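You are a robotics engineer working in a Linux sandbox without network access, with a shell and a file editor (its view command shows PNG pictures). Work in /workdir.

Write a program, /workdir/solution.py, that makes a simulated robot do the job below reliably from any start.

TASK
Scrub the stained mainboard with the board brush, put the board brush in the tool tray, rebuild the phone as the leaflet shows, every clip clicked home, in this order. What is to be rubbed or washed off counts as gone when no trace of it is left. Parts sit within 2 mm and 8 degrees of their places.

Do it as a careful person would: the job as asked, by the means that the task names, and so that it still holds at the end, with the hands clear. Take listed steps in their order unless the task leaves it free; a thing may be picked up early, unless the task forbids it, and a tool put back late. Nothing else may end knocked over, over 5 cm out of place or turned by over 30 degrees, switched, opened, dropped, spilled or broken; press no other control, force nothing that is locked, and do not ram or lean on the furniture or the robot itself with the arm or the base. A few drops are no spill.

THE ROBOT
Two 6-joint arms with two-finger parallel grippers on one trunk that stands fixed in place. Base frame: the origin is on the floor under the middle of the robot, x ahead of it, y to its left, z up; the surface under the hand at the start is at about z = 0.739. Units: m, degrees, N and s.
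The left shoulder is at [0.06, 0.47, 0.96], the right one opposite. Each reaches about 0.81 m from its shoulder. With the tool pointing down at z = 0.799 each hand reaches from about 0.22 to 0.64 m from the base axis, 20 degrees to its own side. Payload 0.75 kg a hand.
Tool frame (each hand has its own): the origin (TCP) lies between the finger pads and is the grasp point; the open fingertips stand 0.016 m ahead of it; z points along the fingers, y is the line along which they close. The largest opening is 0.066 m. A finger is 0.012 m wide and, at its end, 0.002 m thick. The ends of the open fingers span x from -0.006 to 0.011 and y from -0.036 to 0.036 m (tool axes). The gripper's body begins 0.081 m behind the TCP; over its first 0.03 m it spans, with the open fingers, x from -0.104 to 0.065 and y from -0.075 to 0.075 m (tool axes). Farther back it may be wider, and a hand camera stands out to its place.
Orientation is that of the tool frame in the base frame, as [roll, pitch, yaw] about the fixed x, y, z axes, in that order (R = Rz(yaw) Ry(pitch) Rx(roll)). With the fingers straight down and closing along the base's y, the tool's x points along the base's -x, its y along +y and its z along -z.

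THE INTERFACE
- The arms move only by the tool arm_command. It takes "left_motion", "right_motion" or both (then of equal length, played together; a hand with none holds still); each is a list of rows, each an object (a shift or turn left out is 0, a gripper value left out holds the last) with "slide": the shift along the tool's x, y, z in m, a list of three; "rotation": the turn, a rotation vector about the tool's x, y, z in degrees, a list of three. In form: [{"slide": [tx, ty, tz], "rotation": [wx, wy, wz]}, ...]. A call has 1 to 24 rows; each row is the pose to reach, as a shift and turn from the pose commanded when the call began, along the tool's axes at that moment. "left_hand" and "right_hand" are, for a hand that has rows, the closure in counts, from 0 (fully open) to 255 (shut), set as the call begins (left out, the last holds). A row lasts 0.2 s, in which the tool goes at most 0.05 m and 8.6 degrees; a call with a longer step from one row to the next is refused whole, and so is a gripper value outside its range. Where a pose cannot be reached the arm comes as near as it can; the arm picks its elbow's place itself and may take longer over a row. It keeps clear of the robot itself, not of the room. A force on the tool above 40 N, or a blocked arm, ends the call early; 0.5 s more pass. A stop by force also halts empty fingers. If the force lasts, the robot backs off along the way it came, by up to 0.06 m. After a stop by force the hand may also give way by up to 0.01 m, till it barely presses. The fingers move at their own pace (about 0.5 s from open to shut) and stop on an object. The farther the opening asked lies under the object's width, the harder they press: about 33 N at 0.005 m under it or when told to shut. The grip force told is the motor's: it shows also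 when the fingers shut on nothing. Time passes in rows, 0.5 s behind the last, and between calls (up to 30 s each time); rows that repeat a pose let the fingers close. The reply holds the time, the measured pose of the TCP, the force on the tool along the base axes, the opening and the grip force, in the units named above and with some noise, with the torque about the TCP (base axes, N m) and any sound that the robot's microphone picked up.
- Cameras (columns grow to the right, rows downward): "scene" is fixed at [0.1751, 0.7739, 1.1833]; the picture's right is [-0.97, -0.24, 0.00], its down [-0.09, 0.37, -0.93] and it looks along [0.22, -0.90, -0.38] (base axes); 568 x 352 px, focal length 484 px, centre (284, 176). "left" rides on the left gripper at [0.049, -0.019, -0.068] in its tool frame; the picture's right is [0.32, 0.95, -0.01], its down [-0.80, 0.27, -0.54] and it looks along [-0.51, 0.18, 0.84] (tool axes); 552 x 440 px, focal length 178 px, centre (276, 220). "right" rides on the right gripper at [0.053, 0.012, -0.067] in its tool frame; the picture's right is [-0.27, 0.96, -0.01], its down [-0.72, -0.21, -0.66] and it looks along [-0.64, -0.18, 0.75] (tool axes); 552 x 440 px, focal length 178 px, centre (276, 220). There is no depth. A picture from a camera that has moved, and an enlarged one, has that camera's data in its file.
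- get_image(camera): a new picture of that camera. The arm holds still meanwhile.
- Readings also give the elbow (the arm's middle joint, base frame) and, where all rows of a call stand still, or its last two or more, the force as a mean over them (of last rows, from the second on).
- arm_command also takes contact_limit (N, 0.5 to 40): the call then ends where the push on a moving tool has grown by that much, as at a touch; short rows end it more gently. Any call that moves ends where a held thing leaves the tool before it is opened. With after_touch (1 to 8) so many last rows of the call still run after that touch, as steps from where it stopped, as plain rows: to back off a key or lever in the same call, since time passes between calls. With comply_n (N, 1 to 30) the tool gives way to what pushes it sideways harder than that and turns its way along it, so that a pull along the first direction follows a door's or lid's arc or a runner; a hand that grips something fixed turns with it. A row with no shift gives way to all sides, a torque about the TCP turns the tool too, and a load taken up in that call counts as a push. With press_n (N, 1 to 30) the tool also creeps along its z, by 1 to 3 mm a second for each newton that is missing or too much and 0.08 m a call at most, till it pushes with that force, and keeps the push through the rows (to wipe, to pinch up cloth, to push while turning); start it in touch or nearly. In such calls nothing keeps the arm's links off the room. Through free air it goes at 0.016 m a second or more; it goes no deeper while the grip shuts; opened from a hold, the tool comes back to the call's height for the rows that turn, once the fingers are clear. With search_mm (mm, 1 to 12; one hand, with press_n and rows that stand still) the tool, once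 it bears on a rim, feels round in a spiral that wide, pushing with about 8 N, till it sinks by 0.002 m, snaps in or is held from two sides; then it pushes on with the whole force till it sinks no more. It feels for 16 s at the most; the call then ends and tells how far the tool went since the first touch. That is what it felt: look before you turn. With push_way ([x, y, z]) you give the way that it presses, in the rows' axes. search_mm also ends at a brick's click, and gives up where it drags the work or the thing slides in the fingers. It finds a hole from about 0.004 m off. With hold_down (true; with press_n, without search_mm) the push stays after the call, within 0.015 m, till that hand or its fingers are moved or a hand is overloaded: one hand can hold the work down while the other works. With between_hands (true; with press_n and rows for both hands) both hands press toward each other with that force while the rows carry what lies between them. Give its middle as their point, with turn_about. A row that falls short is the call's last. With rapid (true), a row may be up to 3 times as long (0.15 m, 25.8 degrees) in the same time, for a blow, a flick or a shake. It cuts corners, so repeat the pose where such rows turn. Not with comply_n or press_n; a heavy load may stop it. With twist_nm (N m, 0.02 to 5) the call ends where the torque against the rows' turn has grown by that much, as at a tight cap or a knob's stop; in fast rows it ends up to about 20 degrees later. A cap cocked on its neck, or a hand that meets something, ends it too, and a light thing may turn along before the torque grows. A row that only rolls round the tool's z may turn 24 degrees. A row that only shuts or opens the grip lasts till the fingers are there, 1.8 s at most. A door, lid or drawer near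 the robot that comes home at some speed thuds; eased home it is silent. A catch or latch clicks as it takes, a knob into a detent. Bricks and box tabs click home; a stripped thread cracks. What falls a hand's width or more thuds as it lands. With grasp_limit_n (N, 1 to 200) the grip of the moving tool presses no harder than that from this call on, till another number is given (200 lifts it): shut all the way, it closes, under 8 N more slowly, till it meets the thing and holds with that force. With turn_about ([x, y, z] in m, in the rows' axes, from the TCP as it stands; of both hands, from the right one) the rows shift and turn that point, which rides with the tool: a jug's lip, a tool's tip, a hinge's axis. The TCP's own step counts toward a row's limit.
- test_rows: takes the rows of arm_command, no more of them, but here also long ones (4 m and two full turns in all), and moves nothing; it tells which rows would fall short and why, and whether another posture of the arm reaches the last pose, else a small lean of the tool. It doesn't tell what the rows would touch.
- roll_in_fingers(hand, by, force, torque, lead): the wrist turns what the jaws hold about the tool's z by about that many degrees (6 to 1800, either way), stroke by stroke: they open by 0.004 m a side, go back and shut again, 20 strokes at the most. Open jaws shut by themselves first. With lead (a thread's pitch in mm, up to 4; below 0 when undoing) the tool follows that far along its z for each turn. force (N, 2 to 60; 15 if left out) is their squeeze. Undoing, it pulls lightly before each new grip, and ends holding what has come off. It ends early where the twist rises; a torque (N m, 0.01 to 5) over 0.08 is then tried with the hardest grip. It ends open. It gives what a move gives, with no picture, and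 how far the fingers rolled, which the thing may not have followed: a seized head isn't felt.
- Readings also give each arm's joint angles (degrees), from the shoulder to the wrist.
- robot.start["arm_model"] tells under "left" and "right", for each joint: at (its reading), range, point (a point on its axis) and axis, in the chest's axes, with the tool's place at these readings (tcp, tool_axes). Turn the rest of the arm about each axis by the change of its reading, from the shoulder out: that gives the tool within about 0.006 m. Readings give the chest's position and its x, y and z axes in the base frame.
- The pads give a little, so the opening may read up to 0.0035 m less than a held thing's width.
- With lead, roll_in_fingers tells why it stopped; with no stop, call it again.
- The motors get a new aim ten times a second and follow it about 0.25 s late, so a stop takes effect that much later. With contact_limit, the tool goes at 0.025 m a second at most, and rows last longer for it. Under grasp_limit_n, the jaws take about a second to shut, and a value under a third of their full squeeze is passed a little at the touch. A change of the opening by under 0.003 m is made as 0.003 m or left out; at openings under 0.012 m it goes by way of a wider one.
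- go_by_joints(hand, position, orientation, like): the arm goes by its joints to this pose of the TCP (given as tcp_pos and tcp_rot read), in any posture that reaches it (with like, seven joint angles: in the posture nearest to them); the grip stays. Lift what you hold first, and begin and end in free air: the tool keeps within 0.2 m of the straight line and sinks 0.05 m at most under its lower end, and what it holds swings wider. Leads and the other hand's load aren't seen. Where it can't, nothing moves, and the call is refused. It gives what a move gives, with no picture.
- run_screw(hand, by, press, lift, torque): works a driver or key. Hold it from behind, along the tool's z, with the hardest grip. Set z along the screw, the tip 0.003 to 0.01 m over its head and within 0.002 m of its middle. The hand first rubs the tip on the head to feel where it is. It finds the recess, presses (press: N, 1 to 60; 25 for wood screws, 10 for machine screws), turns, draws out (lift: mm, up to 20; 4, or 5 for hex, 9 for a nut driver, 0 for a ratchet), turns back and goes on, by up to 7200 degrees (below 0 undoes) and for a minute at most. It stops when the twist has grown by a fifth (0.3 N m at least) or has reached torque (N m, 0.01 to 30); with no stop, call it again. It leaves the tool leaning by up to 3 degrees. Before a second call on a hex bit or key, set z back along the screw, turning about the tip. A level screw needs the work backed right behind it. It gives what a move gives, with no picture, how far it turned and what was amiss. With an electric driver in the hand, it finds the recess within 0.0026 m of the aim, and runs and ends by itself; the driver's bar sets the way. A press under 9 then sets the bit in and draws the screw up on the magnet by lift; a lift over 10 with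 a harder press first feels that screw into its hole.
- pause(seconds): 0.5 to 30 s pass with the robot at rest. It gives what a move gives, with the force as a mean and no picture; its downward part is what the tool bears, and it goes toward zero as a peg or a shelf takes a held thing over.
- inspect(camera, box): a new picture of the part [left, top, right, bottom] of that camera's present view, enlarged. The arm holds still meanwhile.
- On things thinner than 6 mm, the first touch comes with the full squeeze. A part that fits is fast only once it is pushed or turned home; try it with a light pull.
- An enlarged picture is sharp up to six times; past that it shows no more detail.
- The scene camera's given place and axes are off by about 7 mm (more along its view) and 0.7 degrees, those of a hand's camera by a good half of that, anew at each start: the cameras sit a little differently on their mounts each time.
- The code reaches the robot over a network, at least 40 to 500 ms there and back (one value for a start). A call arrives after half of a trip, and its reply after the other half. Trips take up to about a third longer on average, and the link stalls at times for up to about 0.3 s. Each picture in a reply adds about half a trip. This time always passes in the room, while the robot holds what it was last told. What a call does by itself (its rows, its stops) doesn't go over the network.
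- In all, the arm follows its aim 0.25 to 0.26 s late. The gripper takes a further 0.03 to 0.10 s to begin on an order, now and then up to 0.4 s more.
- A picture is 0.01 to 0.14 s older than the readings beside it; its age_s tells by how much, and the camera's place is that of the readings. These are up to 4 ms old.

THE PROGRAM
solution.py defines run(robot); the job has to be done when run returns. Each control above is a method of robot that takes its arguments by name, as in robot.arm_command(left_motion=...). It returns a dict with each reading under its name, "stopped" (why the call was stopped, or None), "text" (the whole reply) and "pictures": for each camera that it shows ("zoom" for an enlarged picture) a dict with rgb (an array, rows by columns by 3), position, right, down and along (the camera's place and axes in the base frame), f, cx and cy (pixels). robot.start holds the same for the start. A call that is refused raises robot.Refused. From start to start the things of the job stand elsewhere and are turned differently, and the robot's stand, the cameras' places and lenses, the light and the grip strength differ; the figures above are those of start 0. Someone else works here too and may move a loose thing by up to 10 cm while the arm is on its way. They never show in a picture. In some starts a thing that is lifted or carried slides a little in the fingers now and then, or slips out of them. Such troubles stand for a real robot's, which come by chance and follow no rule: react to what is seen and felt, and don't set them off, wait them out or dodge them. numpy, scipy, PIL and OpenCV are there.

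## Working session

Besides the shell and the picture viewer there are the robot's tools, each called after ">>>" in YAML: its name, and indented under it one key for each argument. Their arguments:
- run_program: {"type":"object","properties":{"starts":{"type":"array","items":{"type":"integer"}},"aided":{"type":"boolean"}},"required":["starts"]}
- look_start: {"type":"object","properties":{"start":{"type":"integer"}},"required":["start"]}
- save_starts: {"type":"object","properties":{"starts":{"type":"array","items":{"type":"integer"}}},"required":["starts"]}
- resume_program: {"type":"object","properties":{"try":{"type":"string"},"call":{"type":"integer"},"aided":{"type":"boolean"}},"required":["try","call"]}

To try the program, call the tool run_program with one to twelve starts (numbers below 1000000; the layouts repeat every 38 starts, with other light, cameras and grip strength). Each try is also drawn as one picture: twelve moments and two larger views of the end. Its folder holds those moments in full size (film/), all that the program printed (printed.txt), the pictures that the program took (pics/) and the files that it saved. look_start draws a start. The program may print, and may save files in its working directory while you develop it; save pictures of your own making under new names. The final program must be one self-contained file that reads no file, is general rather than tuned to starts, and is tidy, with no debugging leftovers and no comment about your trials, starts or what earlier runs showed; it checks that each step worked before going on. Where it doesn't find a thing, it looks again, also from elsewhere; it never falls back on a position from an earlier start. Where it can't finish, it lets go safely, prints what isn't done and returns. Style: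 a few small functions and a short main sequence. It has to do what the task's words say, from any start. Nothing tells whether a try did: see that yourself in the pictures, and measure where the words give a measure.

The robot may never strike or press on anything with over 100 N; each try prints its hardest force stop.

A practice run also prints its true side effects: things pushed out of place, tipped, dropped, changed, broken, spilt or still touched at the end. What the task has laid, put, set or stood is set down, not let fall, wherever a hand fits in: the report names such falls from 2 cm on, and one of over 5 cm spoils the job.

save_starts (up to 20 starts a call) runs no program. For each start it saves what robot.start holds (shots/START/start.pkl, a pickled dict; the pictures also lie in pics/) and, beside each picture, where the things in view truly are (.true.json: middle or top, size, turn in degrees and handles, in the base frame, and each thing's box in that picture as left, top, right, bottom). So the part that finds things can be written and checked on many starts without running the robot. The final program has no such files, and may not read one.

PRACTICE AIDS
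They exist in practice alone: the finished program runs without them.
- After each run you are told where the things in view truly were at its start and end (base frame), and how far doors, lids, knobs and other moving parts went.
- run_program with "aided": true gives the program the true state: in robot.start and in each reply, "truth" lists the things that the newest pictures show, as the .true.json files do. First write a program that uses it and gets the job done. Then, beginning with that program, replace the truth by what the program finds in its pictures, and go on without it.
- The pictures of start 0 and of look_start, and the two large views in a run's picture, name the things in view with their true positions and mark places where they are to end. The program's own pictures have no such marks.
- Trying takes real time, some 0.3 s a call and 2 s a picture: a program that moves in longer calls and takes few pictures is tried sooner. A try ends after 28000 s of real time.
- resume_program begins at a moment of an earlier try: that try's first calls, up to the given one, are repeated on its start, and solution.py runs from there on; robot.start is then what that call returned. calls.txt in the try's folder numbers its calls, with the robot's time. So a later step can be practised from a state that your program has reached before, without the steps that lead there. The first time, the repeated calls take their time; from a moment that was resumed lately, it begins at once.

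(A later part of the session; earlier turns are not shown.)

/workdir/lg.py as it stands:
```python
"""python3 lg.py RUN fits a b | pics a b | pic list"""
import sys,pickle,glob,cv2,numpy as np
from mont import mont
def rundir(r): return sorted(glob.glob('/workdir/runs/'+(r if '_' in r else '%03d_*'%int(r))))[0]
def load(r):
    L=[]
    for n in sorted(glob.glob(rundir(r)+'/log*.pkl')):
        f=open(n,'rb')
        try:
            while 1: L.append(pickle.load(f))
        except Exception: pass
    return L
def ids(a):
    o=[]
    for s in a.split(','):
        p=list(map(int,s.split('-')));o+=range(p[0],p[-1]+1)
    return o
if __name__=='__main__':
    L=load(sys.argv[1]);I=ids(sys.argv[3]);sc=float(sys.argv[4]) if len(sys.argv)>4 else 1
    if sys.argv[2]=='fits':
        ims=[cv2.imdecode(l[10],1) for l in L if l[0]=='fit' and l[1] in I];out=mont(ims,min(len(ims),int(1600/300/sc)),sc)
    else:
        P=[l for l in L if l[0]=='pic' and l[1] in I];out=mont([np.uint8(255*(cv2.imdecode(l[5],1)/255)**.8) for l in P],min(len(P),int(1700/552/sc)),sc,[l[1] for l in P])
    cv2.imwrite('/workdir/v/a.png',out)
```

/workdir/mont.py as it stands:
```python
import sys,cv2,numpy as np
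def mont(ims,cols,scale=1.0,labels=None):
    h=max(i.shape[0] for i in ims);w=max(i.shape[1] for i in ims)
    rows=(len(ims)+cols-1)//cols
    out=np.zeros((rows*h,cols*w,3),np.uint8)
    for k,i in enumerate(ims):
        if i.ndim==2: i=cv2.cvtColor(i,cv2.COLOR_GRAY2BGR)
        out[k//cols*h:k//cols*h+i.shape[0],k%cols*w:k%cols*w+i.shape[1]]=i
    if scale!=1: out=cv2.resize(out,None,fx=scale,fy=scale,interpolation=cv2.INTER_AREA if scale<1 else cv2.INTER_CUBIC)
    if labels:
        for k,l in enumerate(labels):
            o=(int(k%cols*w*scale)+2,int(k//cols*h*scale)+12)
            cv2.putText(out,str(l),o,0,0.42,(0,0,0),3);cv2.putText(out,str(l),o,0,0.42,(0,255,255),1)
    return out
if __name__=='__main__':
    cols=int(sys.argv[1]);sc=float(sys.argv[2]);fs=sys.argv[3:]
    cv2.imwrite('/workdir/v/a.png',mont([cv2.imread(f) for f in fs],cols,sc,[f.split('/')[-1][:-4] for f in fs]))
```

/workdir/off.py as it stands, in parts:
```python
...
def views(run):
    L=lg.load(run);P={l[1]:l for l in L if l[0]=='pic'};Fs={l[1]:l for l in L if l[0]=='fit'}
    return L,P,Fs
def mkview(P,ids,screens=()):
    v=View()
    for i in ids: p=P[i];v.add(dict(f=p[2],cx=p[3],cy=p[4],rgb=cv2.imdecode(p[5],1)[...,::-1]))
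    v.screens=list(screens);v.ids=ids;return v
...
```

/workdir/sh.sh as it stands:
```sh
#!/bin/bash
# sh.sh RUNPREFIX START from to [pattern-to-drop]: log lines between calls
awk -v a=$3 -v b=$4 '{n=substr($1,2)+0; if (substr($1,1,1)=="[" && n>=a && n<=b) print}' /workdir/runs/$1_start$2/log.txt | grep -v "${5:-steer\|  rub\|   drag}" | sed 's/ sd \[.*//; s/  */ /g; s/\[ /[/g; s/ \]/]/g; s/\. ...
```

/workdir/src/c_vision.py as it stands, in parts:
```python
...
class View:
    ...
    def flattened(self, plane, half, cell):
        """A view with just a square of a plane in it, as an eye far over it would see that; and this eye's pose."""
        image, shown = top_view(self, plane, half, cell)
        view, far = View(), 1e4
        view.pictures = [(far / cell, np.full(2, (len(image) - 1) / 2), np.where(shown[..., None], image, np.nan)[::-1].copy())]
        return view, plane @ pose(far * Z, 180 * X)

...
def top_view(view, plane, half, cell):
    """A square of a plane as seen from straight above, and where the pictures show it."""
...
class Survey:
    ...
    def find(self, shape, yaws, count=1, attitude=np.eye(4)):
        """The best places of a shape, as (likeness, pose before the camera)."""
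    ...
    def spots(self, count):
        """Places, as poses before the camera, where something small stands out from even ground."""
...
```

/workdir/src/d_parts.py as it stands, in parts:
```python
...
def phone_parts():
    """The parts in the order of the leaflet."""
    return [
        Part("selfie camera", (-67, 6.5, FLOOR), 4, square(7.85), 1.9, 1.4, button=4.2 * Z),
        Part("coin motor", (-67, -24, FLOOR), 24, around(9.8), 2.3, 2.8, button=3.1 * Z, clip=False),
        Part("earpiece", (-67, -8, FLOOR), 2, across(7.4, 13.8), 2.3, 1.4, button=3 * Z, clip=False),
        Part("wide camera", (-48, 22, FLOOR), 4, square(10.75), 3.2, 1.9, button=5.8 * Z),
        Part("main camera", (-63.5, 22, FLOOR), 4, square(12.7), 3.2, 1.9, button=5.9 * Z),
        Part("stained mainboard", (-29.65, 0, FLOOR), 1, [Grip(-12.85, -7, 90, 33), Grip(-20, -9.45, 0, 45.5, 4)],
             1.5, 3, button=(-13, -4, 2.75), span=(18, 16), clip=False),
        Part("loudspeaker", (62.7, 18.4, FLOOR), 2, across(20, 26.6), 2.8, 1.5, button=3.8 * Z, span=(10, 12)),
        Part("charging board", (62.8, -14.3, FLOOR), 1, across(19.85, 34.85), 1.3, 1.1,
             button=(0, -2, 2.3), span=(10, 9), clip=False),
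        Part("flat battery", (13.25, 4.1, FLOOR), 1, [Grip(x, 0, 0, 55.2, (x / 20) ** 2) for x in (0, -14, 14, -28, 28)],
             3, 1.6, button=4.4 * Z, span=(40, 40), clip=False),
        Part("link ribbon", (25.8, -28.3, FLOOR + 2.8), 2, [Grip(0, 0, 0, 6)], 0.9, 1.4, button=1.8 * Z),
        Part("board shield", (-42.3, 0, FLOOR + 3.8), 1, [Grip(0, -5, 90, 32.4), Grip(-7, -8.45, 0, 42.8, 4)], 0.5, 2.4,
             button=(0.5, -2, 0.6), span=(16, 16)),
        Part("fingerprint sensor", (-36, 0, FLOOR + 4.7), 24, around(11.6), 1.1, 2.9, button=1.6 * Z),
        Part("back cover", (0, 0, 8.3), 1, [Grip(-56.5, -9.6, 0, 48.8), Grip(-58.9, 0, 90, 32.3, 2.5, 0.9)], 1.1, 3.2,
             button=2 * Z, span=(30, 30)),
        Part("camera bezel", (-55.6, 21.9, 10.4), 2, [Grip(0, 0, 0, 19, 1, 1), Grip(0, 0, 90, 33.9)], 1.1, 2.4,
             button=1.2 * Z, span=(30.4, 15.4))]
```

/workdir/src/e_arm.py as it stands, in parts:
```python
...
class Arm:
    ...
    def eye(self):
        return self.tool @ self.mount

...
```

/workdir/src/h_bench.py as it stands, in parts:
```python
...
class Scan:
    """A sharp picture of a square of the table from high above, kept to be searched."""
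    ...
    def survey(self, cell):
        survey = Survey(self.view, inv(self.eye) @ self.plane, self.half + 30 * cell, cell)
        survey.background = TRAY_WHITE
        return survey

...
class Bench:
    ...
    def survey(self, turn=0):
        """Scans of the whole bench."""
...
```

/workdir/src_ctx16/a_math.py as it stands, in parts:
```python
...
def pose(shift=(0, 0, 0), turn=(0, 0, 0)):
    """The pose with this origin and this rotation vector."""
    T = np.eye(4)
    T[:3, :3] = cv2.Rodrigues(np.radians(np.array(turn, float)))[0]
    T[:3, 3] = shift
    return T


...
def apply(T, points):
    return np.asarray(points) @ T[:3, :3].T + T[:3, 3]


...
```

```bash
cd /workdir && cat mf.py off.py | cut -c1-260; timeout 60 python3 mf.py 046 1 270:360
```

```text
"""montage of fit pictures from several runs: python3 mf.py RUN scale start:ids ..."""
import sys,cv2,lg,numpy as np
from mont import mont
ims=[];sc=float(sys.argv[2])
for a in sys.argv[3:]:
    s,i=a.split(':');I=lg.ids(i)
    for l in lg.load('%s_start%s'%(sys.argv[1],s)):
        if l[0]=='fit' and l[1] in I:
            im=cv2.imdecode(l[10],1);ims.append(im[:150] if not im[150:].any() else im)
cv2.imwrite('v/a.png',mont(ims,min(len(ims),int(1600/300/sc)),sc))
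"""offline helpers: rebuild views from a run's log"""
from solution import *
import lg,sys
def views(run):
    L=lg.load(run);P={l[1]:l for l in L if l[0]=='pic'};Fs={l[1]:l for l in L if l[0]=='fit'}
    return L,P,Fs
def mkview(P,ids,screens=()):
    v=View()
    for i in ids: p=P[i];v.add(dict(f=p[2],cx=p[3],cy=p[4],rgb=cv2.imdecode(p[5],1)[...,::-1]))
    v.screens=list(screens);v.ids=ids;return v
import glob
def bench(run):
    """the bench after the survey, with its scans' pictures, and the truth"""
    L,P,Fs=views(run);sc=[l for l in L if l[0]=='scans'][0]
    b=DEBUG.restore(None,sorted(glob.glob(lg.rundir(run)+'/ck*.pkl'),key=lambda f:int(f.split('ck')[-1][:-4]))[0])[0]
    return b,P,sc[1],sc[2]
def eye_of(b,p):
    A=[a for a in b.arms if a.side==p[6]][0];return A.pose_at(p[7])@A.mount
def true_pose(b,truth,n):
    def tp(t): return pose(np.r_[(t.get('centre') or t['top'])[:2],t['foot_top_z'][0] if 'foot_top_z' in t else t['top'][2]-.004]*1000,t['yaw']*Z)
    return level(b.phone.pose)@inv(tp(truth['phone frame']))@tp(truth[n])
def ck(run,k):
    for f in sorted(glob.glob(lg.rundir(run)+'/ck*.pkl'),key=lambda f:int(f.split('ck')[-1][:-4])):
        b,kk=DEBUG.restore(None,f)
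        if kk==k: return b
```

```bash
cd /workdir && grep -n "^def \|^class \|    def " src/c_vision.py | cut -c1-150; sed -n '/^class Thing/,/^class Belief/p' src/c_vision.py; sed -n '/^def recognise/,/^def changes/p' src/c_vision.py | head -90
```

```text
8:def camera_pose(picture):
14:class View:
17:    def __init__(self):
20:    def add(self, picture):
25:    def screen_off(self, bodies, keep=False):
33:    def flattened(self, plane, half, cell):
40:    def clear(self, points, margin=0.5):
46:    def sample(self, points):
58:class Edges:
61:    def __init__(self, view, edges, T, reach, step):
81:    def nearest(self, spread):
91:    def best_move(self, covariance):
107:def refine(view, shape, T, prior, move, search, due):
138:def fit(view, shape, T, covariance, hint=None):
155:def top_view(view, plane, half, cell):
174:def features(image):
184:class Survey:
187:    def __init__(self, view, plane, half, cell, shade=None):
197:    def near(cls, view, plane, shape, within, shade=None):
201:    def spectrum(self, a):
204:    def find(self, shape, yaws, count=1, attitude=np.eye(4)):
228:    def spots(self, count):
230:        def around(image, ring):
243:def facing(point, eye):
249:def guesses(thing, view, eye, point, within):
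257:def resemblance(shape, sights, T):
267:def size_noise(T, share):
273:def triangulate(shape, sights, T, depth, doubt):
286:def off_colour(shape, sights, T):
300:def recognise(thing, sights, point, within, unlikely):
305:    def judge(likeness, order, T, depth):
314:    def evidence(result):
337:def changes(before, after, plane, half, radius):
349:class Clutter:
353:    def __init__(self, thing, sights):
361:    def __call__(self, points):
366:class Thing:
374:    def __init__(self, name, shape, fold=1):
378:    def place(self):
382:    def middle(self):
386:    def foot(self):
389:    def lies(self, coarse=1):
397:class Belief:
404:    def __init__(self, table):
409:    def table(self):
412:    def reserve(self, count):
416:    def loosen(self, slot, doubt):
421:    def put(self, thing, T, doubt, hand=None):
433:    def expect(self, arm, thing):
446:    def observe(self, arm, view, thing, least=0.35, hints=(None,)):
457:    def feel(self, arm, thing, higher):
464:    def update(self, H, S, move, information, frozen):
class Thing:
    """Something whose pose is tracked: in the room, or in the tool's axes while a hand holds it.

    fold tells in how many turns about its z it looks the same, roughness how far off its shape can make it seem,
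    loose whether it may lie on another face, and seen where it last was before a camera.
    """
    roughness, loose, seen = np.zeros(6), False, None

    def __init__(self, name, shape, fold=1):
        self.name, self.shape, self.fold, self.pose, self.hand, self.slot = name, shape, fold, None, None, None

    @property
    def place(self):
        return self.hand.tool @ self.pose if self.hand else self.pose

    @property
    def middle(self):
        return apply(self.place, self.shape.face * Z)

    @property
    def foot(self):
        return apply(self.place, self.shape.hull)[:, 2].min()

    def lies(self, coarse=1):
        """Attitudes and turns to search it in: upright; if it is loose, upside down; if also short, all between."""
        step, size = coarse * np.clip(130 / self.shape.radius, 3, 15), self.shape.radius if self.loose else np.inf
        return ([(spin(lean * X), np.arange(0, 360 / self.fold, step)) for lean in (0, 180)[:1 + (size < 50)]]
                + [(spin(lean * X) @ spin(side * Z), np.arange(0, 360, step)) for lean in (28, 55, 90, 125, 152)
                   for side in np.arange(0, 360 / self.fold, 45 if self.fold == 4 else 90) if size < SHORT])


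class Belief:
def recognise(thing, sights, point, within, unlikely):
    """A score for the pose near the point that explains pairs of sights best, and that pose.

    A sight is a view and its eye; the function unlikely tells what else speaks against a pose.
    """
    def judge(likeness, order, T, depth):
        quality, T = triangulate(shape, order, T, depth, np.r_[.7, .7, .7, [10, 10, 6] / (1 + thing.roughness[3:])])
        DEBUG.guess(thing, likeness, quality, T)
        if shape.radius < SHORT:
            edge_on = np.mean([max(0, 1 - 2 * abs(unit((inv(T) @ eye)[:3, 3])[2])) for _, eye in sights])
            likeness = (0.7 * resemblance(shape, sights, T) + 0.3 * quality - thing.small * off_colour(shape, sights, T)
                        - 0.5 * thing.thin * edge_on + 0.1 * (tilt(T) < 20))
        return likeness + quality - unlikely(apply(T, shape.hull)), T

    def evidence(result):
        score, T = result
        shown, usual = (len(shape.edges(eye)[0]) for eye in ((inv(T) @ sights[0][1])[:3, 3], np.array([20, 30, 150])))
        return score - 0.3 * max(0, 1 - shown / usual)

    shape, found = thing.shape, []
    for k in range(0, len(sights), 2):
        eyes = np.array([eye[:3, 3] for _, eye in sights[k:k + 2]])
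        for pair in zip(*(guesses(thing, *sight, point, within) for sight in sights[k:k + 2])):
            rays = [apply(T, shape.face * Z) for _, T in pair] - eyes
            stretch, gap = np.linalg.lstsq(rays.T * [1, -1], eyes[1] - eyes[0], rcond=None)[:2]
            cross = gap.sum() < 2.5 ** 2 and abs(stretch - 1).max() < 0.25
            found += [(likeness, [sights[i ^ (k + n)] for i in range(len(sights))], pose(cross * (stretch[n] - 1) * rays[n]) @ T,
                       3.5 if cross else 8) for n, (likeness, T) in enumerate(pair)]
    found.sort(key=lambda guess: (round(tilt(guess[2])) % 180 > 0, -guess[0]))
    best = max((judge(*guess) for guess in found[:1 + 4 * len(sights)]), key=evidence)
    turns = [yaw * Z for yaw in range(0, 90, 15) if thing.fold == 4]
    turns += [12 * way * axis for axis in (X, Y) for way in (-1, 1) if shape.radius < SHORT and 15 < tilt(best[1]) < 165]
    for turn in turns:
        best = max(best, judge(0, sights, best[1] @ spin(turn), 2), key=first)
    return best


def changes(before, after, plane, half, radius):
```

View /workdir/v/a.png

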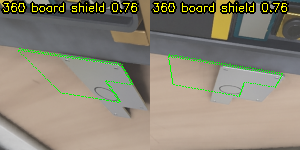

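```bash
cd /workdir && sed -n '/^def top_view/,/^def recognise/p' src/c_vision.py; sed -n '/def inspected/,/def misfit/p' src/z_debug.py | cut -c1-330; grep -n "^SHORT" src/*.py
```

```text
def top_view(view, plane, half, cell):
    """A square of a plane as seen from straight above, and where the pictures show it."""
    steps = np.arange(-round(half / cell), round(half / cell)) * cell
    steps = (steps[:, None] + cell * np.array([.25, .75])).ravel()
    points = np.float32(plane[:3, 3] + steps[:, None] * plane[:3, 0] + steps[:, None, None] * plane[:3, 1])
    rays = points[..., :2] / np.maximum(points[..., 2:], 1)
    image, shown = np.ones(points.shape, np.float32), np.zeros(points.shape[:2], bool)
    for f, centre, picture in view.pictures[::-1]:
        pixels = np.float32(rays * f + centre)
        layer = cv2.remap(picture, pixels, None, cv2.INTER_LINEAR, borderValue=np.nan)
        inside = np.isfinite(layer[..., 0])
        if (inside & shown).any():
            layer *= image[inside & shown].mean(0) / layer[inside & shown].mean(0)
        image[inside], shown = layer[inside], shown | inside
    shown &= view.clear(points.reshape(-1, 3), 2).reshape(shown.shape)
    image, shown = (cv2.resize(np.float32(a), None, fx=.5, fy=.5, interpolation=cv2.INTER_AREA) for a in (image, shown))
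    return image, cv2.erode(shown, np.ones((5, 5))) > 0.9


def features(image):
    """Per pixel: the direction of the edge there, and its signed steps in brightness and in two colour differences."""
    mix = np.float32([[.58, 1.4, -.8], [.58, 0, 1.6], [.58, -1.4, -.8]])
    tone = np.log(cv2.GaussianBlur(image, (0, 0), 0.6)) @ mix
    gx, gy = cv2.Sobel(tone, -1, 1, 0) / 4, cv2.Sobel(tone, -1, 0, 1) / 4
    scale = 1 / np.sqrt((gx ** 2 + gy ** 2).sum(2, keepdims=True) + 0.3 ** 2)
    gx, gy = gx * scale, gy * scale
    return np.dstack([(gx ** 2 - gy ** 2).sum(2), 2 * (gx * gy).sum(2), gx, gy])


class Survey:
    """Searches a square of a plane for shapes that lie flat in it."""

    def __init__(self, view, plane, half, cell, shade=None):
        self.plane, self.cell = plane, cell
        self.image, self.shown = top_view(view, plane, half, cell)
        self.size = cv2.getOptimalDFTSize(len(self.image))
        ground = np.median(np.r_[self.image[self.shown], [[100] * 3]], 0)
        self.background = shade * ground if shade else min(TRAY_WHITE, 1.3 * ground.mean())
        seen = features(self.image) * self.shown[..., None]
        self.spectra = [self.spectrum(a) for a in (seen, (seen ** 2).sum(2), np.float32(self.shown))]

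    @classmethod
    def near(cls, view, plane, shape, within, shade=None):
        """A survey just large enough to find a shape within so many mm of the plane's origin."""
        return cls(view, plane, shape.radius + 5 * shape.step + within, shape.step, shade)

    def spectrum(self, a):
        return fft.rfft2(a, (self.size, self.size), axes=(0, 1))

    def find(self, shape, yaws, count=1, attitude=np.eye(4)):
        """The best places of a shape, as (likeness, pose before the camera)."""
        drawing = shape.drawing(self.cell, self.background, attitude)
        n, best, turn = len(drawing), -1, 0
        span = len(self.image) - n + 1
        for yaw in yaws:
            turned = cv2.warpAffine(drawing, cv2.getRotationMatrix2D(((n - 1) / 2,) * 2, -float(yaw), 1), (n, n),
                                    borderMode=cv2.BORDER_REPLICATE)
            model, area = features(turned[..., :3]), cv2.dilate(turned[..., 3], np.ones((7, 7)))
            power = (model ** 2).sum(2)
            products = [a * self.spectrum(b).conj() for a, b in zip(self.spectra, (model, area, power))]
            common, seen, shown = (fft.irfft2(p, (self.size, self.size))[:span, :span]
                                   for p in (products[0].sum(2), *products[1:]))
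            likeness = 2 * common / (seen + np.maximum(shown, 0.7 * power.sum()))
            best, turn = np.maximum(best, likeness), np.where(likeness > best, yaw, turn)
        places = []
        for _ in range(count):
            row, column = np.unravel_index(best.argmax(), best.shape)
            x, y = (np.array([column, row]) + (1 - span) / 2) * self.cell
            T = pose([x, y, 0], turn[row, column] * Z) @ attitude
            places.append((best[row, column], self.plane @ T @ pose(-shape.face * Z)))
            best = np.where(np.hypot(*(np.indices(best.shape).T - [row, column]).T) < n / 4, -1, best)
        return places

    def spots(self, count):
        """Places, as poses before the camera, where something small stands out from even ground."""
        def around(image, ring):
            return np.array([np.roll(image, np.round(shift / self.cell).astype(int), (0, 1)) for shift in ring])
        tone = np.log(self.image)
        ring = around(tone, disc(24)[::2])
        ground = np.median(ring, 0)
        inner, outer = (norm(a - ground, axis=3).clip(0, 0.6) for a in (around(tone, [*disc(3)[2::8], *disc(7)[::4]]), ring))
        rough, line = np.sort(outer, 0)[:12].mean(0), np.minimum(outer[:8], outer[8:]).max(0)
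        merit = np.float32((inner.mean(0) - 2 * rough - line / 2) * around(self.shown, disc(20)[::4]).all(0))
        peaks = np.argwhere((merit == cv2.dilate(merit, np.ones((9, 9)))) & (merit > 0.08))
        peaks = peaks[np.argsort(-merit[tuple(peaks.T)])[:count]]
        return [self.plane @ pose([x, y, 0]) for y, x in (peaks + (1 - len(merit)) / 2) * self.cell]


def facing(point, eye):
    """The plane through a point that lies square to an eye's view of it."""
    ray = unit(eye[:3, 3] - point)
    return pose(point, np.degrees(np.arccos(ray[2])) * unit(np.cross(Z, ray)))


def guesses(thing, view, eye, point, within):
    """For each way that a thing may lie: how like it something near the point looks, and its pose in the room."""
    flat, square_on = (Survey.near(view, inv(eye) @ plane, thing.shape, within) for plane in (pose(point), facing(point, eye)))
    found = [(flat if tilt(attitude) % 180 == 0 else square_on).find(thing.shape, yaws, 1, attitude)[0]
             for attitude, yaws in thing.lies()]
    return [(likeness, eye @ T) for likeness, T in found]


def resemblance(shape, sights, T):
    """How like a shape at the pose T some sights look. A bare underside may outshine the ground."""
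    likeness = []
    for view, eye in sights:
        plane = facing(apply(T, shape.face * Z), eye)
        surveys = [Survey.near(view, inv(eye) @ plane, shape, 1.5, shade) for shade in (None, 0.6)[:1 + (tilt(T) > 120)]]
        likeness.append(max(survey.find(shape, [0], 1, spin(as_vector(inv(plane) @ T)[3:]))[0][0] for survey in surveys))
    return np.mean(likeness)


def size_noise(T, share):
    """The covariance of a pose before the camera that comes of misjudging a thing's size by this share."""
    ray = np.r_[share * inv(T)[:3, 3], 0, 0, 0]
    return np.outer(ray, ray)


def triangulate(shape, sights, T, depth, doubt):
    """Fit a shape near the pose T in several sights. Gives the share of its edges found, and its pose."""
    ray = np.r_[depth * unit((inv(T) @ sights[0][1])[:3, 3]), 0, 0, 0]
    P, qualities = np.diag(doubt) ** 2, []
    for view, eye in 2 * sights:
        P = P + (0.4 if len(sights) < 4 else 0.7) ** 2 * np.eye(6) + np.outer(ray, ray) * (len(qualities) < 2)
        S = P + size_noise(inv(eye) @ T, 0.016) + 0.3 ** 2 * np.eye(6)
        quality, move, information = fit(view, shape, inv(eye) @ T, S)
        T, P = T @ nudge(P @ np.linalg.solve(S, move)), P - P @ information @ inv(np.eye(6) + S @ information) @ P
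        qualities.append(quality)
    return np.prod(qualities[len(sights):]) ** (1 / len(sights)), T


def off_colour(shape, sights, T):
    """How far the colours that some sights show on a shape at the pose T are from its own."""
    points, misses = np.concatenate(np.linspace(shape.hull, shape.hull.mean(0), 5)[1:]), [[0]]
    for view, eye in sights:
        seen = apply(inv(eye) @ T, points)
        labels, sides, _ = shape.cast((inv(T) @ eye)[:3, 3], points)
        colours, focal = view.sample(seen[:, None])
        own = shape.colours[labels]
        miss, vivid = np.log(colours[:, 0]) - own, np.ptp(own, axis=1)
        light, hue = abs(miss.mean(1) + 0.3 * sides) - 0.7 - vivid / 2, np.ptp(miss, axis=1) - 0.3 - vivid / 2
        misses.append(np.nan_to_num(np.maximum(light, hue).clip(0, 0.5))[(labels > 0) & (focal > 0) & view.clear(seen)])
    return np.median(np.concatenate(misses))


def recognise(thing, sights, point, within, unlikely):
    def inspected(c, bench, item, point, height, found):
        c.n += 1; t = c.truth.get(item.name); score, T, roll, sights = found; item.shape = item.sides[roll]
        c.say('INSPECT', c.n, item.name + (' roll %d' % roll if roll else ''), 'h%d' % height, 'score %.2f' % score, 'like', len(sights), np.round(T[:3, 3] - bench.belief.table * Z, 1), 'off %.0f' % norm((T[:3, 3] - point)[:2]), 'tilt %.0f yaw %.0f' % (tilt(T), heading(T[:, 0])),
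              *(('true', np.round(np.array(t['centre'][:2]) * 1000), t['tilt'], t['yaw']) if t else ()))
        im = [draw_fit(v, item.shape, inv(e) @ T, None, 150, '%d %s %.2f' % (c.n, item.name[:12], score)) for v, e in sights]
        im += [0 * im[0]] * (4 - len(im)); im = np.vstack([np.hstack(im[:2]), np.hstack(im[2:])])
        c.keep('fit', c.n, item.name, [v.ids for v, e in sights], [v.screens for v, e in sights], [e for v, e in sights], point, T, score, 0, cv2.imencode('.png', im)[1], bench.arm.side, bench.arm.q, 'inspect', t, c.truth.get('phone frame'), bench.phone.pose, bench.belief.table)

    @classmethod
    def misfit(c, arm, part, seat, sights, quality, T, colour=0):
src/c_vision.py:5:SHORT = 25      # the radius up to which a thing can come to rest on its edge
```

```bash
cd /workdir && W=150 ./sh.sh 046 287 1180 2400 "steer\|  load\|fit \|hover\|MISFIT\|touch\|press\|drag\|rose\|CHANGES" | sed 's/ like / /; s/INSPECT/I/; s/ score//' | head -75
```

```text
[1180] I 146 wide h280 0.89 2 [385.2 285.7 5.6] off 1 tilt 4 yaw 95 true [365 92.] 180 -52.0
[1186] I 147 wide h54 0.99 2 [385.2 286.7 8.9] off 1 tilt 4 yaw -160 true [365 92.] 180 -52.0
[1192] I 148 wide h54 0.88 4 [385.2 286.5 7.5] off 1 tilt 1 yaw -161 true [365 92.] 180 -52.0
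[1192] RIVAL
[1201] I 149 wide h280 0.64 2 [675.6 -277.2 13.4] off 2 tilt 19 yaw 47 true [365 92.] 180 -52.0
[1207] I 150 wide h280 0.54 2 [675.9 -277.5 14.] off 26 tilt 25 yaw 60 true [365 92.] 180 -52.0
[1213] I 151 wide h280 0.97 2 [540.9 -13.8 22.8] off 7 tilt 178 yaw -10 true [365 92.] 180 -52.0
[1221] I 154 wide h54 0.65 2 [539.1 -21.9 30.2] off 8 tilt 130 yaw -142 true [365 92.] 180 -52.0
[1229] I 157 wide h54 0.73 4 [538.9 -21.8 22.9] off 8 tilt 179 yaw -100 true [365 92.] 180 -52.0
[1235] I 158 wide h280 0.73 2 [695 -248.7 23.2] off 5 tilt 142 yaw 83 true [365 92.] 180 -52.0
[1241] I 159 wide h280 0.81 2 [380.7 -138.9 9.7] off 1 tilt 95 yaw 106 true [365 92.] 180 -52.0
[1247] I 160 wide h54 0.84 2 [380.1 -145.3 9.6] off 11 tilt 97 yaw 98 true [365 92.] 180 -52.0
[1253] I 161 wide h54 0.77 4 [382.3 -146 8.6] off 10 tilt 101 yaw 95 true [365 92.] 180 -52.0
[1259] I 162 wide h280 0.37 2 [198.5 -191.4 20.1] off 26 tilt 98 yaw -95 true [365 92.] 180 -52.0
[1266] plan wide left direct [-250 50 0.] [-10 50 0.] 10.75 cost 4.7
[1288] FEEL wide 4.85 lean 50 left [0.2 1.4 11.]
[1297] before [0.07 -0.43 -0.53 -0.34 0.61 -0.08] low 1.49 [0.4 -0.6 -1.4]
[1298] SHUT wide 0.0 of 10.8
[1298] TROUBLE the fingers missed the wide
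[1308] I 167 wide h54 1.00 2 [383.4 287.9 9.2] off 4 tilt 4 yaw -156 true [365 92.] 180 -52.0
[1315] I 168 wide h54 0.87 4 [382.7 287.6 9.5] off 4 tilt 1 yaw -157 true [365 92.] 180 -52.0
[1315] RIVAL
[1332] I 169 wide h54 0.35 2 [678.4 -187.1 25.5] off 17 tilt 169 yaw 8 true [365 92.] 180 -52.0
[1341] I 170 wide h54 0.94 2 [383.8 287.7 6.5] off 2 tilt 0 yaw 113 true [365 92.] 180 -52.0
[1347] I 171 wide h54 0.96 4 [383.8 287.6 6.5] off 2 tilt 3 yaw 23 true [365 92.] 180 -52.0
[1354] plan wide left direct [-247 50 0.] [-10 50 0.] 10.75 cost 5.6
[1373] FEEL wide -2.44 lean 50 left [-2.2 1.3 7.5]
[1378] before [0.08 -0.32 -0.56 -0.01 0.48 0.15] low 1.53 [-1.9 1.1 0.]
[1379] SHUT wide 12.2 of 10.8
[1381] TROUBLE the wide sits askew in the fingers
[1397] I 177 wide h54 1.01 2 [302.3 155.6 4.2] off 2 tilt 1 yaw 5 true [365 92.] 180 -52.0
[1403] I 178 wide h54 0.79 4 [303 157.1 6.6] off 4 tilt 1 yaw 5 true [365 92.] 180 -52.0
[1416] I 179 wide h54 0.41 2 [362.3 275.3 8.4] off 25 tilt 117 yaw -1 true [365 92.] 180 -52.0
[1429] I 180 wide h280 1.53 2 [368.8 89.4 6.4] off 3 tilt 178 yaw 128 true [365 92.] 180 -52.0
[1435] I 181 wide h54 1.52 2 [370 89.3 6.2] off 1 tilt 179 yaw -53 true [365 92.] 180 -52.0
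[1442] plan wide left STOP [-143 50 0.] [56 -40 0.] 10.75 cost 12.2
[1461] FEEL wide 1.50 lean 50 left [2.4 -1.9 9.6]
[1469] before [0.31 -0.64 0.19 -0.4 0.35 -0.24] low 0.85 [3.2 -1.4 -0.2]
[1470] SHUT wide 10.1 of 10.8
[1485] I 187 wide h54 1.34 2 [386.7 7.7 5.6] off 7 tilt 89 yaw 55 true [381 7.] 90 147.0
[1491] I 188 wide h54 1.30 4 [386.3 8.1 5.] off 7 tilt 89 yaw 39 true [381 7.] 90 147.0
[1499] plan wide right STOP [58 25 0.] [-59 -35 0.] 10.75 cost 4.6
[1525] before [-0.37 0.51 -0.28 -0.65 0.05 0.29] low 3.88 [2.4 4.3 -3.8]
[1526] SHUT wide 10.1 of 10.8
[1543] I 194 wide h54 1.59 2 [308.7 58.6 0.5] off 7 tilt 2 yaw -59 true [304 59.] 0 31.0
[1550] plan wide right direct [76 30 0.] [35 30 0.] 15.049999999999999 cost 4.8
[1572] FEEL wide 0.55 lean 30 right [-2.9 -7 9.7]
[1577] before [-0.18 -0.43 0.17 -0.02 0.23 -0.09] low 1.25 [2.3 2.2 -0.2]
[1578] SHUT wide 14.2 of 15.0
[1682] TEXT ['heard: snap']
[1685] CHECKPOINT 6 main cpu 614
[1694] I 217 main h280 1.00 2 [437.6 162 12.6] off 6 tilt 103 yaw 109 true [297 157.] 0 96.0
[1700] I 218 main h56 0.99 2 [438.7 162.3 11.7] off 5 tilt 101 yaw 109 true [297 157.] 0 96.0
[1706] I 219 main h56 1.25 4 [433.8 160.6 19.8] off 10 tilt 179 yaw 19 true [297 157.] 0 96.0
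[1715] I 220 main h280 0.62 2 [674.2 -277.1 14.2] off 30 tilt 38 yaw 148 true [297 157.] 0 96.0
[1724] I 221 main h280 0.65 2 [437.7 109.7 9.9] off 0 tilt 11 yaw 98 true [297 157.] 0 96.0
[1733] I 222 main h280 0.51 2 [718.1 -251 -8.4] off 18 tilt 9 yaw -2 true [297 157.] 0 96.0
[1739] I 223 main h280 0.62 2 [676.8 -275.2 10.9] off 4 tilt 10 yaw 61 true [297 157.] 0 96.0
[1746] plan main left STOP [19 -40 0.] [63 50 0.] 12.7 cost 13.2
[1769] FEEL main -1.62 lean -40 left [-0.2 -1.8 6.3]
[1772] TROUBLE the main is not where it was
[1781] I 228 main h56 0.54 2 [426.7 151.9 0.7] off 11 tilt 6 yaw 61 true [297 157.] 0 96.0
[1798] I 231 main h56 0.85 2 [559.3 -16.3 23.8] off 4 tilt 10 yaw 175 true [297 157.] 0 96.0
[1806] I 234 main h56 0.91 4 [558.5 -16.6 24.3] off 3 tilt 13 yaw 79 true [297 157.] 0 96.0
[1815] I 235 main h56 0.85 2 [432.6 162.6 2.8] off 5 tilt 91 yaw 3 true [297 157.] 0 96.0
[1821] I 236 main h56 0.83 4 [426.8 154.2 18.7] off 8 tilt 116 yaw -169 true [297 157.] 0 96.0
[1829] plan main left STOP [-11 45 0.] [65 45 0.] 12.7 cost 9.6
[1855] before [-0.11 -0.65 0.16 -0.03 -0.13 0.4] low 2.65 [9 -11.1 -4.2]
[1856] SHUT main 10.1 of 12.7
[1856] TROUBLE the fingers missed the main
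[1870] I 243 main h56 0.92 2 [559.5 -16.6 23.8] off 2 tilt 12 yaw 79 true [297 157.] 0 96.0
[1878] I 246 main h56 0.94 4 [559.3 -16.7 24.2] off 2 tilt 13 yaw 79 true [297 157.] 0 96.0
[1878] RIVAL
[1898] I 249 main h56 0.92 2 [559.5 -16.6 23.8] off 4 tilt 12 yaw 78 true [297 157.] 0 96.0
[1906] I 252 main h56 0.95 4 [558.4 -16.1 25.6] off 3 tilt 8 yaw 168 true [297 157.] 0 96.0
```

```bash
cd /workdir && W=150 ./sh.sh 046 287 880 1180 "steer\|  load\|fit \|hover\|MISFIT\|touch\|press\|drag\|rose\|CHANGES" | sed 's/ like / /; s/INSPECT/I/; s/ score//; s/ true.*//' | head -45; sed -n '/def scan/,/def watch/p' src/z_debug.py | cut -c1-300 | head -12
```

```text
[883] CHECKPOINT 5 wide cpu 194
[889] I 127 wide h280 0.80 2 [386.3 287.4 5.7] off 2 tilt 16 yaw 90
[895] I 128 wide h54 0.99 2 [385.2 286.5 6.5] off 0 tilt 2 yaw -161
[901] I 129 wide h54 0.83 4 [384.2 286.4 8.9] off 1 tilt 4 yaw -70
[910] I 130 wide h280 0.67 2 [675.4 -278.9 14.3] off 4 tilt 19 yaw 20
[916] I 131 wide h280 0.55 2 [676.2 -278.8 13.6] off 26 tilt 26 yaw 59
[922] I 132 wide h280 0.71 2 [696.7 -268 22.] off 20 tilt 175 yaw -2
[928] I 133 wide h280 0.88 2 [541.5 -14.5 22.9] off 7 tilt 177 yaw 80
[936] I 136 wide h54 0.27 2 [543.1 -23.7 29.3] off 9 tilt 101 yaw -101
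[1029] I 137 wide h280 0.98 2 [385.1 285.1 6.8] off 1 tilt 5 yaw 110
[1035] I 138 wide h54 0.98 2 [385.7 286.5 6.4] off 1 tilt 1 yaw -70
[1041] I 139 wide h54 0.79 4 [385.2 285.5 8.6] off 0 tilt 1 yaw -160
[1050] I 140 wide h280 0.54 2 [675.4 -277.6 14.9] off 3 tilt 24 yaw 51
[1056] I 141 wide h280 0.65 2 [693.1 -248.4 25.3] off 19 tilt 140 yaw 81
[1062] I 142 wide h280 0.57 2 [538.6 -28.8 40.4] off 10 tilt 123 yaw -96
[1068] I 143 wide h280 0.74 2 [696 -248.8 19.5] off 3 tilt 145 yaw -3
[1077] I 144 wide h280 0.67 2 [437.7 109.8 11.7] off 2 tilt 9 yaw 4
[1086] I 145 wide h280 0.72 2 [392.1 -304.7 15.4] off 4 tilt 111 yaw -63
[1180] I 146 wide h280 0.89 2 [385.2 285.7 5.6] off 1 tilt 4 yaw 95
    def scan(c, scan, arm):
        c.keep('scan', c.calls, arm.view.ids, arm.view.screens, arm.eye, scan.plane, scan.half)

    @classmethod
    def room(c, image, room):
        im = np.uint8((image[..., ::-1] - 12).clip(0, 255)); im[room <= 0, 1] //= 2; im[room > 25, 0] = 255
        cv2.imwrite('room%d.png' % c.calls, im.transpose(1, 0, 2)[::-1, ::-1])

    @classmethod
    def watch(c, w, after):
```

```bash
cd /workdir && cat > t74.py <<'E'
"""why do later scans miss a thing: python3 t74.py run x y from to"""
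from off import *
from mont import mont
run=sys.argv[1];x,y,a,z=map(float,sys.argv[2:6]);L,P,Fs=views(run)
part=[p for p in phone_parts() if sys.argv[6] in p.name][0];part.loose=True;ims=[]
for l in L:
    if l[0]=='scan' and a<l[1]<z:
        s=Scan.__new__(Scan);_,c,ids,scr,eye,s.plane,s.half=l
        d=apply(inv(s.plane),[x,y,s.plane[2,3]])[:2]
        if abs(d).max()>s.half+30: continue
        s.view,e=mkview(P,ids,scr).flattened(inv(eye)@s.plane,s.half+35,.7);s.eye=eye@e
        sv=s.survey(1.6);al=sv.spots(40);s.spots=al[:8]
        dist=[norm((s.eye@t)[:2,3]-[x,y]) for t in al]
        print(c,np.round(d),'rank',np.argmin(dist),'of',len(al),'dist %.0f'%min(dist),[(round(float(k),2),int(norm(T[:2,3]-[x,y]))) for k,T in s.find(part)])
        im,sh=top_view(s.view,inv(s.eye)@pose([x,y,s.plane[2,3]]),50,.5);ims.append(np.uint8((im*(.4+.6*sh[...,None]))[...,::-1].clip(0,255)))
cv2.imwrite('v/a.png',mont(ims,min(6,len(ims)),1))
E
timeout 120 python3 -u t74.py 046_start287 368 90 900 1200 wide
```

```text
988 [75. 52.] rank 4 of 19 dist 2 [(0.49, 74), (0.33, 87), (0.41, 225), (0.27, 136), (0.25, 0), (0.14, 173), (0.23, 100), (0.13, 143)]
995 [-103.   50.] rank 0 of 37 dist 3 [(0.44, 1), (0.39, 73), (0.54, 207), (0.19, 81), (0.3, 138), (0.23, 160), (0.27, 214), (0.12, 271)]
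1139 [52. 38.] rank 8 of 18 dist 5 [(0.45, 73), (0.34, 129), (0.33, 87), (0.11, 162), (0.09, 175), (0.23, 101), (0.23, 136), (0.1, 158)]
1146 [-122.   30.] rank 0 of 38 dist 3 [(0.38, 1), (0.4, 73), (0.41, 128), (0.22, 81), (0.32, 235), (0.34, 138), (0.23, 86), (0.22, 181)]
```

View /workdir/v/a.png

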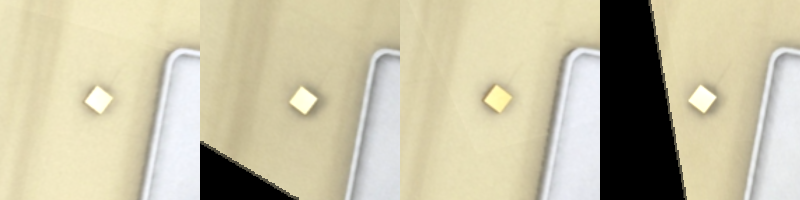

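```bash
cd /workdir && W=130 ./sh.sh 046 295 2660 3110 "steer\|  load\|hover\|MISFIT\|touch\|press\|drag\|rose\|CHANGES" | sed 's/ like / /; s/INSPECT/I/; s/ score//; s/fingerprint sensor/fp/' | grep -v "^\[[0-9]*\] fit.*q 0.[4-9]" | head -48;  W=130 ./sh.sh 046 295 3200 3500 "steer\|  load\|hover\|MISFIT\|touch\|press\|drag\|CHANGES" | sed 's/ like / /; s/INSPECT/I/; s/ score//; s/back cover/bc/' | grep -v "^\[[0-9]*\] fit.*q 0.[4-9]" | head -48
```

```text
[2671] I 378 fp h50 1.60 2 [434.2 41.9 0.3] off 0 tilt 0 yaw 11 true [434 43.] 0 -83.0
[2671] plan fp right direct [56 30 0.] [43 30 -0.] 11.6 cost 1.3
[2693] FEEL fp -0.12 lean 29 right [-8.2 -9.5 11.5]
[2742] before [-3.15 -0.11 -0.67 -0.03 1.93 -0.08] low 2.15 [-5 -6.7 4.]
[2743] SHUT fp 0.0 of 11.6
[2743] TROUBLE the fingers missed the fp
[2752] I 383 fp h50 1.46 2 [433.7 42.5 0.9] off 0 tilt 0 yaw 118 true [434 43.] 0 -83.0
[2752] plan fp right direct [58 30 0.] [43 30 -0.] 11.6 cost 1.3
[2772] FEEL fp -0.18 lean 30 right [-8.4 -11.1 11.]
[2811] before [-3.96 0.32 0.05 -0.66 2.24 -0.1] low 1.84 [-9.8 -11.1 3.2]
[2812] SHUT fp 0.0 of 11.6
[2812] TROUBLE the fingers missed the fp
[2821] I 388 fp h50 1.47 2 [433.6 42.6 0.8] off 0 tilt 0 yaw 119 true [434 43.] 0 -83.0
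[2821] plan fp right direct [14 30 0.] [43 30 -0.] 11.6 cost 1.6
[2839] FEEL fp -0.24 lean 30 right [0.8 2.9 6.8]
[2879] before [-4.24 3.02 -1.54 0.31 0.24 -0.09] low 3.41 [0.9 2.3 3.]
[2880] SHUT fp 0.0 of 11.6
[2880] TROUBLE the fingers missed the fp
[2889] I 393 fp h50 1.45 2 [433.8 41.8 0.8] off 0 tilt 0 yaw 2 true [434 42.] 0 -83.0
[2889] plan fp right direct [-268 30 0.] [43 30 -0.] 11.6 cost 1.6
[2908] FEEL fp -0.26 lean 30 right [-7.9 -7.4 10.1]
[2947] before [-3.34 -2.61 -1.65 -1.34 1.7 0.12] low 2.89 [-11.7 -12 4.2]
[2948] SHUT fp 0.0 of 11.6
[2948] TROUBLE the fingers missed the fp
[2958] I 398 fp h50 1.48 2 [433.8 41.8 0.8] off 0 tilt 0 yaw 115 true [434 42.] 0 -83.0
[2958] plan fp right direct [-260 30 0.] [43 30 -0.] 11.6 cost 1.7
[2979] FEEL fp -0.21 lean 29 right [3.9 3.7 5.3]
[3024] before [-2.2 -2.28 -0.32 -0.78 1.31 0.08] low 1.25 [-0.6 -0.4 1.]
[3025] SHUT fp 0.7 of 11.6
[3025] TROUBLE the fingers missed the fp
[3034] I 403 fp h50 1.45 2 [435 43.2 0.9] off 2 tilt 0 yaw 4 true [436 43.] 0 -84.0
[3034] plan fp right direct [-146 -30 0.] [-122 -30 0.] 11.6 cost 2.0
[3054] FEEL fp -0.33 lean -30 right [-3.5 -4.4 11.8]
[3079] before [-0.02 -0.36 -0.02 0.02 -0.35 -0.09] low -0.03 [-5.7 -9.8 4.5]
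[3080] SHUT fp 10.9 of 11.6
[3215] FEEL bc -2.05 lean 15 right [-11 -2.5 6.4]
[3232] before [0.63 0.27 -0.31 0.48 -0.46 0.51] low 1.17 [4.2 0 -1.7]
[3233] SHUT bc 31.7 of 32.3
[3236] rose 20.9
[3249] I 433 bc h126 1.73 2 [398.9 -17.4 3.] off 3 tilt 1 yaw -177 true [404 -17.] 0 -177.0
[3249] plan bc right direct [3 35 0.] [43 35 -0.] 48.8 cost 2.5
[3270] FEEL bc -0.28 lean 35 right [-2.1 -4 12.2]
[3279] before [1.11 0.55 -0.52 0.04 0.21 0.28] low 0.90 [4.5 7.5 -2.6]
[3280] SHUT bc 0.0 of 48.8
[3280] TROUBLE the fingers missed the bc
[3289] I 438 bc h126 1.71 2 [398.6 -15.2 3.] off 5 tilt 1 yaw -175 true [403 -14.] 0 -176.0
[3289] plan bc right direct [5 35 0.] [43 35 -0.] 48.8 cost 4.5
[3309] FEEL bc -0.60 lean 35 right [1.1 2.1 10.4]
[3322] before [0.04 -0.23 -0.33 0.03 -0.16 -0.09] low 1.33 [2.6 5.5 -1.8]
[3323] SHUT bc 0.0 of 48.8
[3323] TROUBLE the fingers missed the bc
[3332] I 443 bc h126 1.68 2 [395.8 -2.2 3.5] off 15 tilt 1 yaw -166 true [401 -1.] 0 -167.0
[3339] plan bc right direct [14 35 0.] [43 35 -0.] 48.8 cost 6.3
[3365] FEEL bc -1.09 lean 35 right [-1.8 -1.3 10.1]
[3376] before [0.19 -0.06 0.23 -0.7 -1.41 -0.95] low 0.83 [-1.7 -4.1 2.]
[3377] SHUT bc 17.5 of 48.8
[3380] fit 448 r bc held q 0.00 s 14.4 [-1.2 -0.94 -4.03 0.31 -0.61 1.82]
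[3381] TROUBLE the bc left the tool
[3390] I 449 bc h126 1.67 2 [395.6 1.1 3.2] off 6 tilt 1 yaw -163 true [401 3.] 0 -164.0
[3397] plan bc right direct [17 35 0.] [43 35 -0.] 48.8 cost 8.3
[3421] FEEL bc 0.19 lean 36 right [-2.2 -0.8 11.]
[3428] before [0.05 0.92 -0.23 0.61 0.03 1.14] low 1.14 [4.8 8 -3.1]
[3429] SHUT bc 0.0 of 48.8
[3429] TROUBLE the fingers missed the bc
[3439] I 454 bc h126 1.69 2 [396.9 1.9 3.] off 2 tilt 1 yaw -163 true [402 3.] 0 -163.0
[3446] plan bc left STOP [-163 -10 0.] [-106 -10 0.] 48.8 cost 7.8
[3473] FEEL bc -2.51 lean -10 left [1.3 -1.5 5.7]
[3475] before [0.01 0.07 -0.03 -0 -0.22 0.1] low 0.07 [-8.1 10.2 4.4]
[3476] SHUT bc 48.2 of 48.8
[3478] rose 20.8
[3491] I 460 bc h126 1.77 2 [378.6 72 0.7] off 4 tilt 0 yaw -105 true [379 73.] 0 -105.0
[3491] plan bc right direct [75 35 0.] [43 35 -0.] 48.8 cost 2.1
```

```bash
cd /workdir && W=200 ./sh.sh 046 295 2685 2743 "xxxx" | head -40; sed -n '/def move/,/def scan/p' src/z_debug.py | cut -c1-260 | head -24
```

```text
[2685] fit 380 r fingerprint sensor q 0.73 s 0.7 [-0.17 1.47 -0.76 0 0.01 0.1]
[2689] fit 381 r fingerprint sensor q 0.58 s 0.6 [1.11 0.92 -0.72 0.02 0.01 0.01]
[2691] steer 2 from [-2.17 1.34 -1.96 -0.19 0.01 -0.03] to [0 0.04 -0.4 -0.27 -0.51 -0.55] q [52 54 67 7 30 -6.]
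[2693] FEEL fingerprint sensor -0.12 lean 29 right [-8.2 -9.5 11.5]
[2695] fit 382 r fingerprint sensor q 0.62 s 0.4 [0.56 0.62 -0.51 -0.03 0.01 -0.04]
[2705] steer 9 from [0.01 0.33 2.25 -0.05 -1.11 -0.83] to [-0.29 -0.06 0.22 -0.62 -1.47 -0.03] q [52 55 66 7 31 -5.]
[2712] steer 5 from [-1.23 0.29 2.91 -0.58 -1.77 0.13] to [-0.14 0.37 -0.88 0.06 -2.19 0.16] q [52 55 65 5 33 -3.]
[2716] steer 2 from [-0.38 0.54 -1.07 0.22 -1.84 -0.02] to [0.38 0.35 0 0.18 -1.91 -0.06] q [52 55 65 5 32 -3.]
[2726] steer 8 from [-1.15 -0.15 0.38 0.13 -1.65 -0.26] to [-0.57 -0.59 0.09 -0.11 -1.88 -0.03] q [52 55 65 6 32 -4.]
[2733] steer 5 from [-0.98 -0.41 -0.52 -0.02 -1.85 -0.08] to [-0.11 0.19 0.06 0.14 -1.76 -0.02] q [52 55 65 5 32 -3.]
[2741] steer 6 from [-0 0.54 1.59 0.33 -2.06 -0.17] to [0.84 -0.17 -0.16 0.07 -2.49 -0.11] q [52 55 65 5 33 -4.]
[2742] before [-3.15 -0.11 -0.67 -0.03 1.93 -0.08] low 2.15 [-5 -6.7 4.]
[2743] SHUT fingerprint sensor 0.0 of 11.6
[2743] TROUBLE the fingers missed the fingerprint sensor
    def move(c, arm):
        r = arm.reply
        c.keep('move', c.calls, arm.side, arm.command, arm.q, arm.force, arm.tool, r['time_s'], r[arm.side + '_moment'], arm.opening, arm.squeeze); c.time = r['time_s']
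        extra = [l for l in r['text'].split('\n') if not re.match(r'(time_s|left_|right_|chest|stops so far|left joints allow|right joints allow)', l) and l.strip()]
        if r['stopped'] or extra: c.say('  TEXT', extra)

    @classmethod
    def steer(c, arm, attempt, miss, n):
        if attempt == 0: c.trail = []
        u = spin(heading(arm.tip - SHOULDER[arm.side]) * Z)[:3, :3]
        e = np.r_[miss[:3 * n].reshape(-1, 3).mean(0) @ u, miss[3 * n:] @ u]
        c.trail.append((e, arm.q.copy(), arm.command.copy()))

    @classmethod
    def steered(c, arm):
        c.keep('steer', c.calls, c.trail)
        c.say('  steer', len(c.trail) - 1, 'from', c.trail[0][0], 'to', c.trail[-1][0], 'q', np.round(arm.q))

    @classmethod
    def wrap(c, robot):
        class W:
            start = robot.start; Refused = robot.Refused
            def __getattr__(s, name):
                def f(**k):
```

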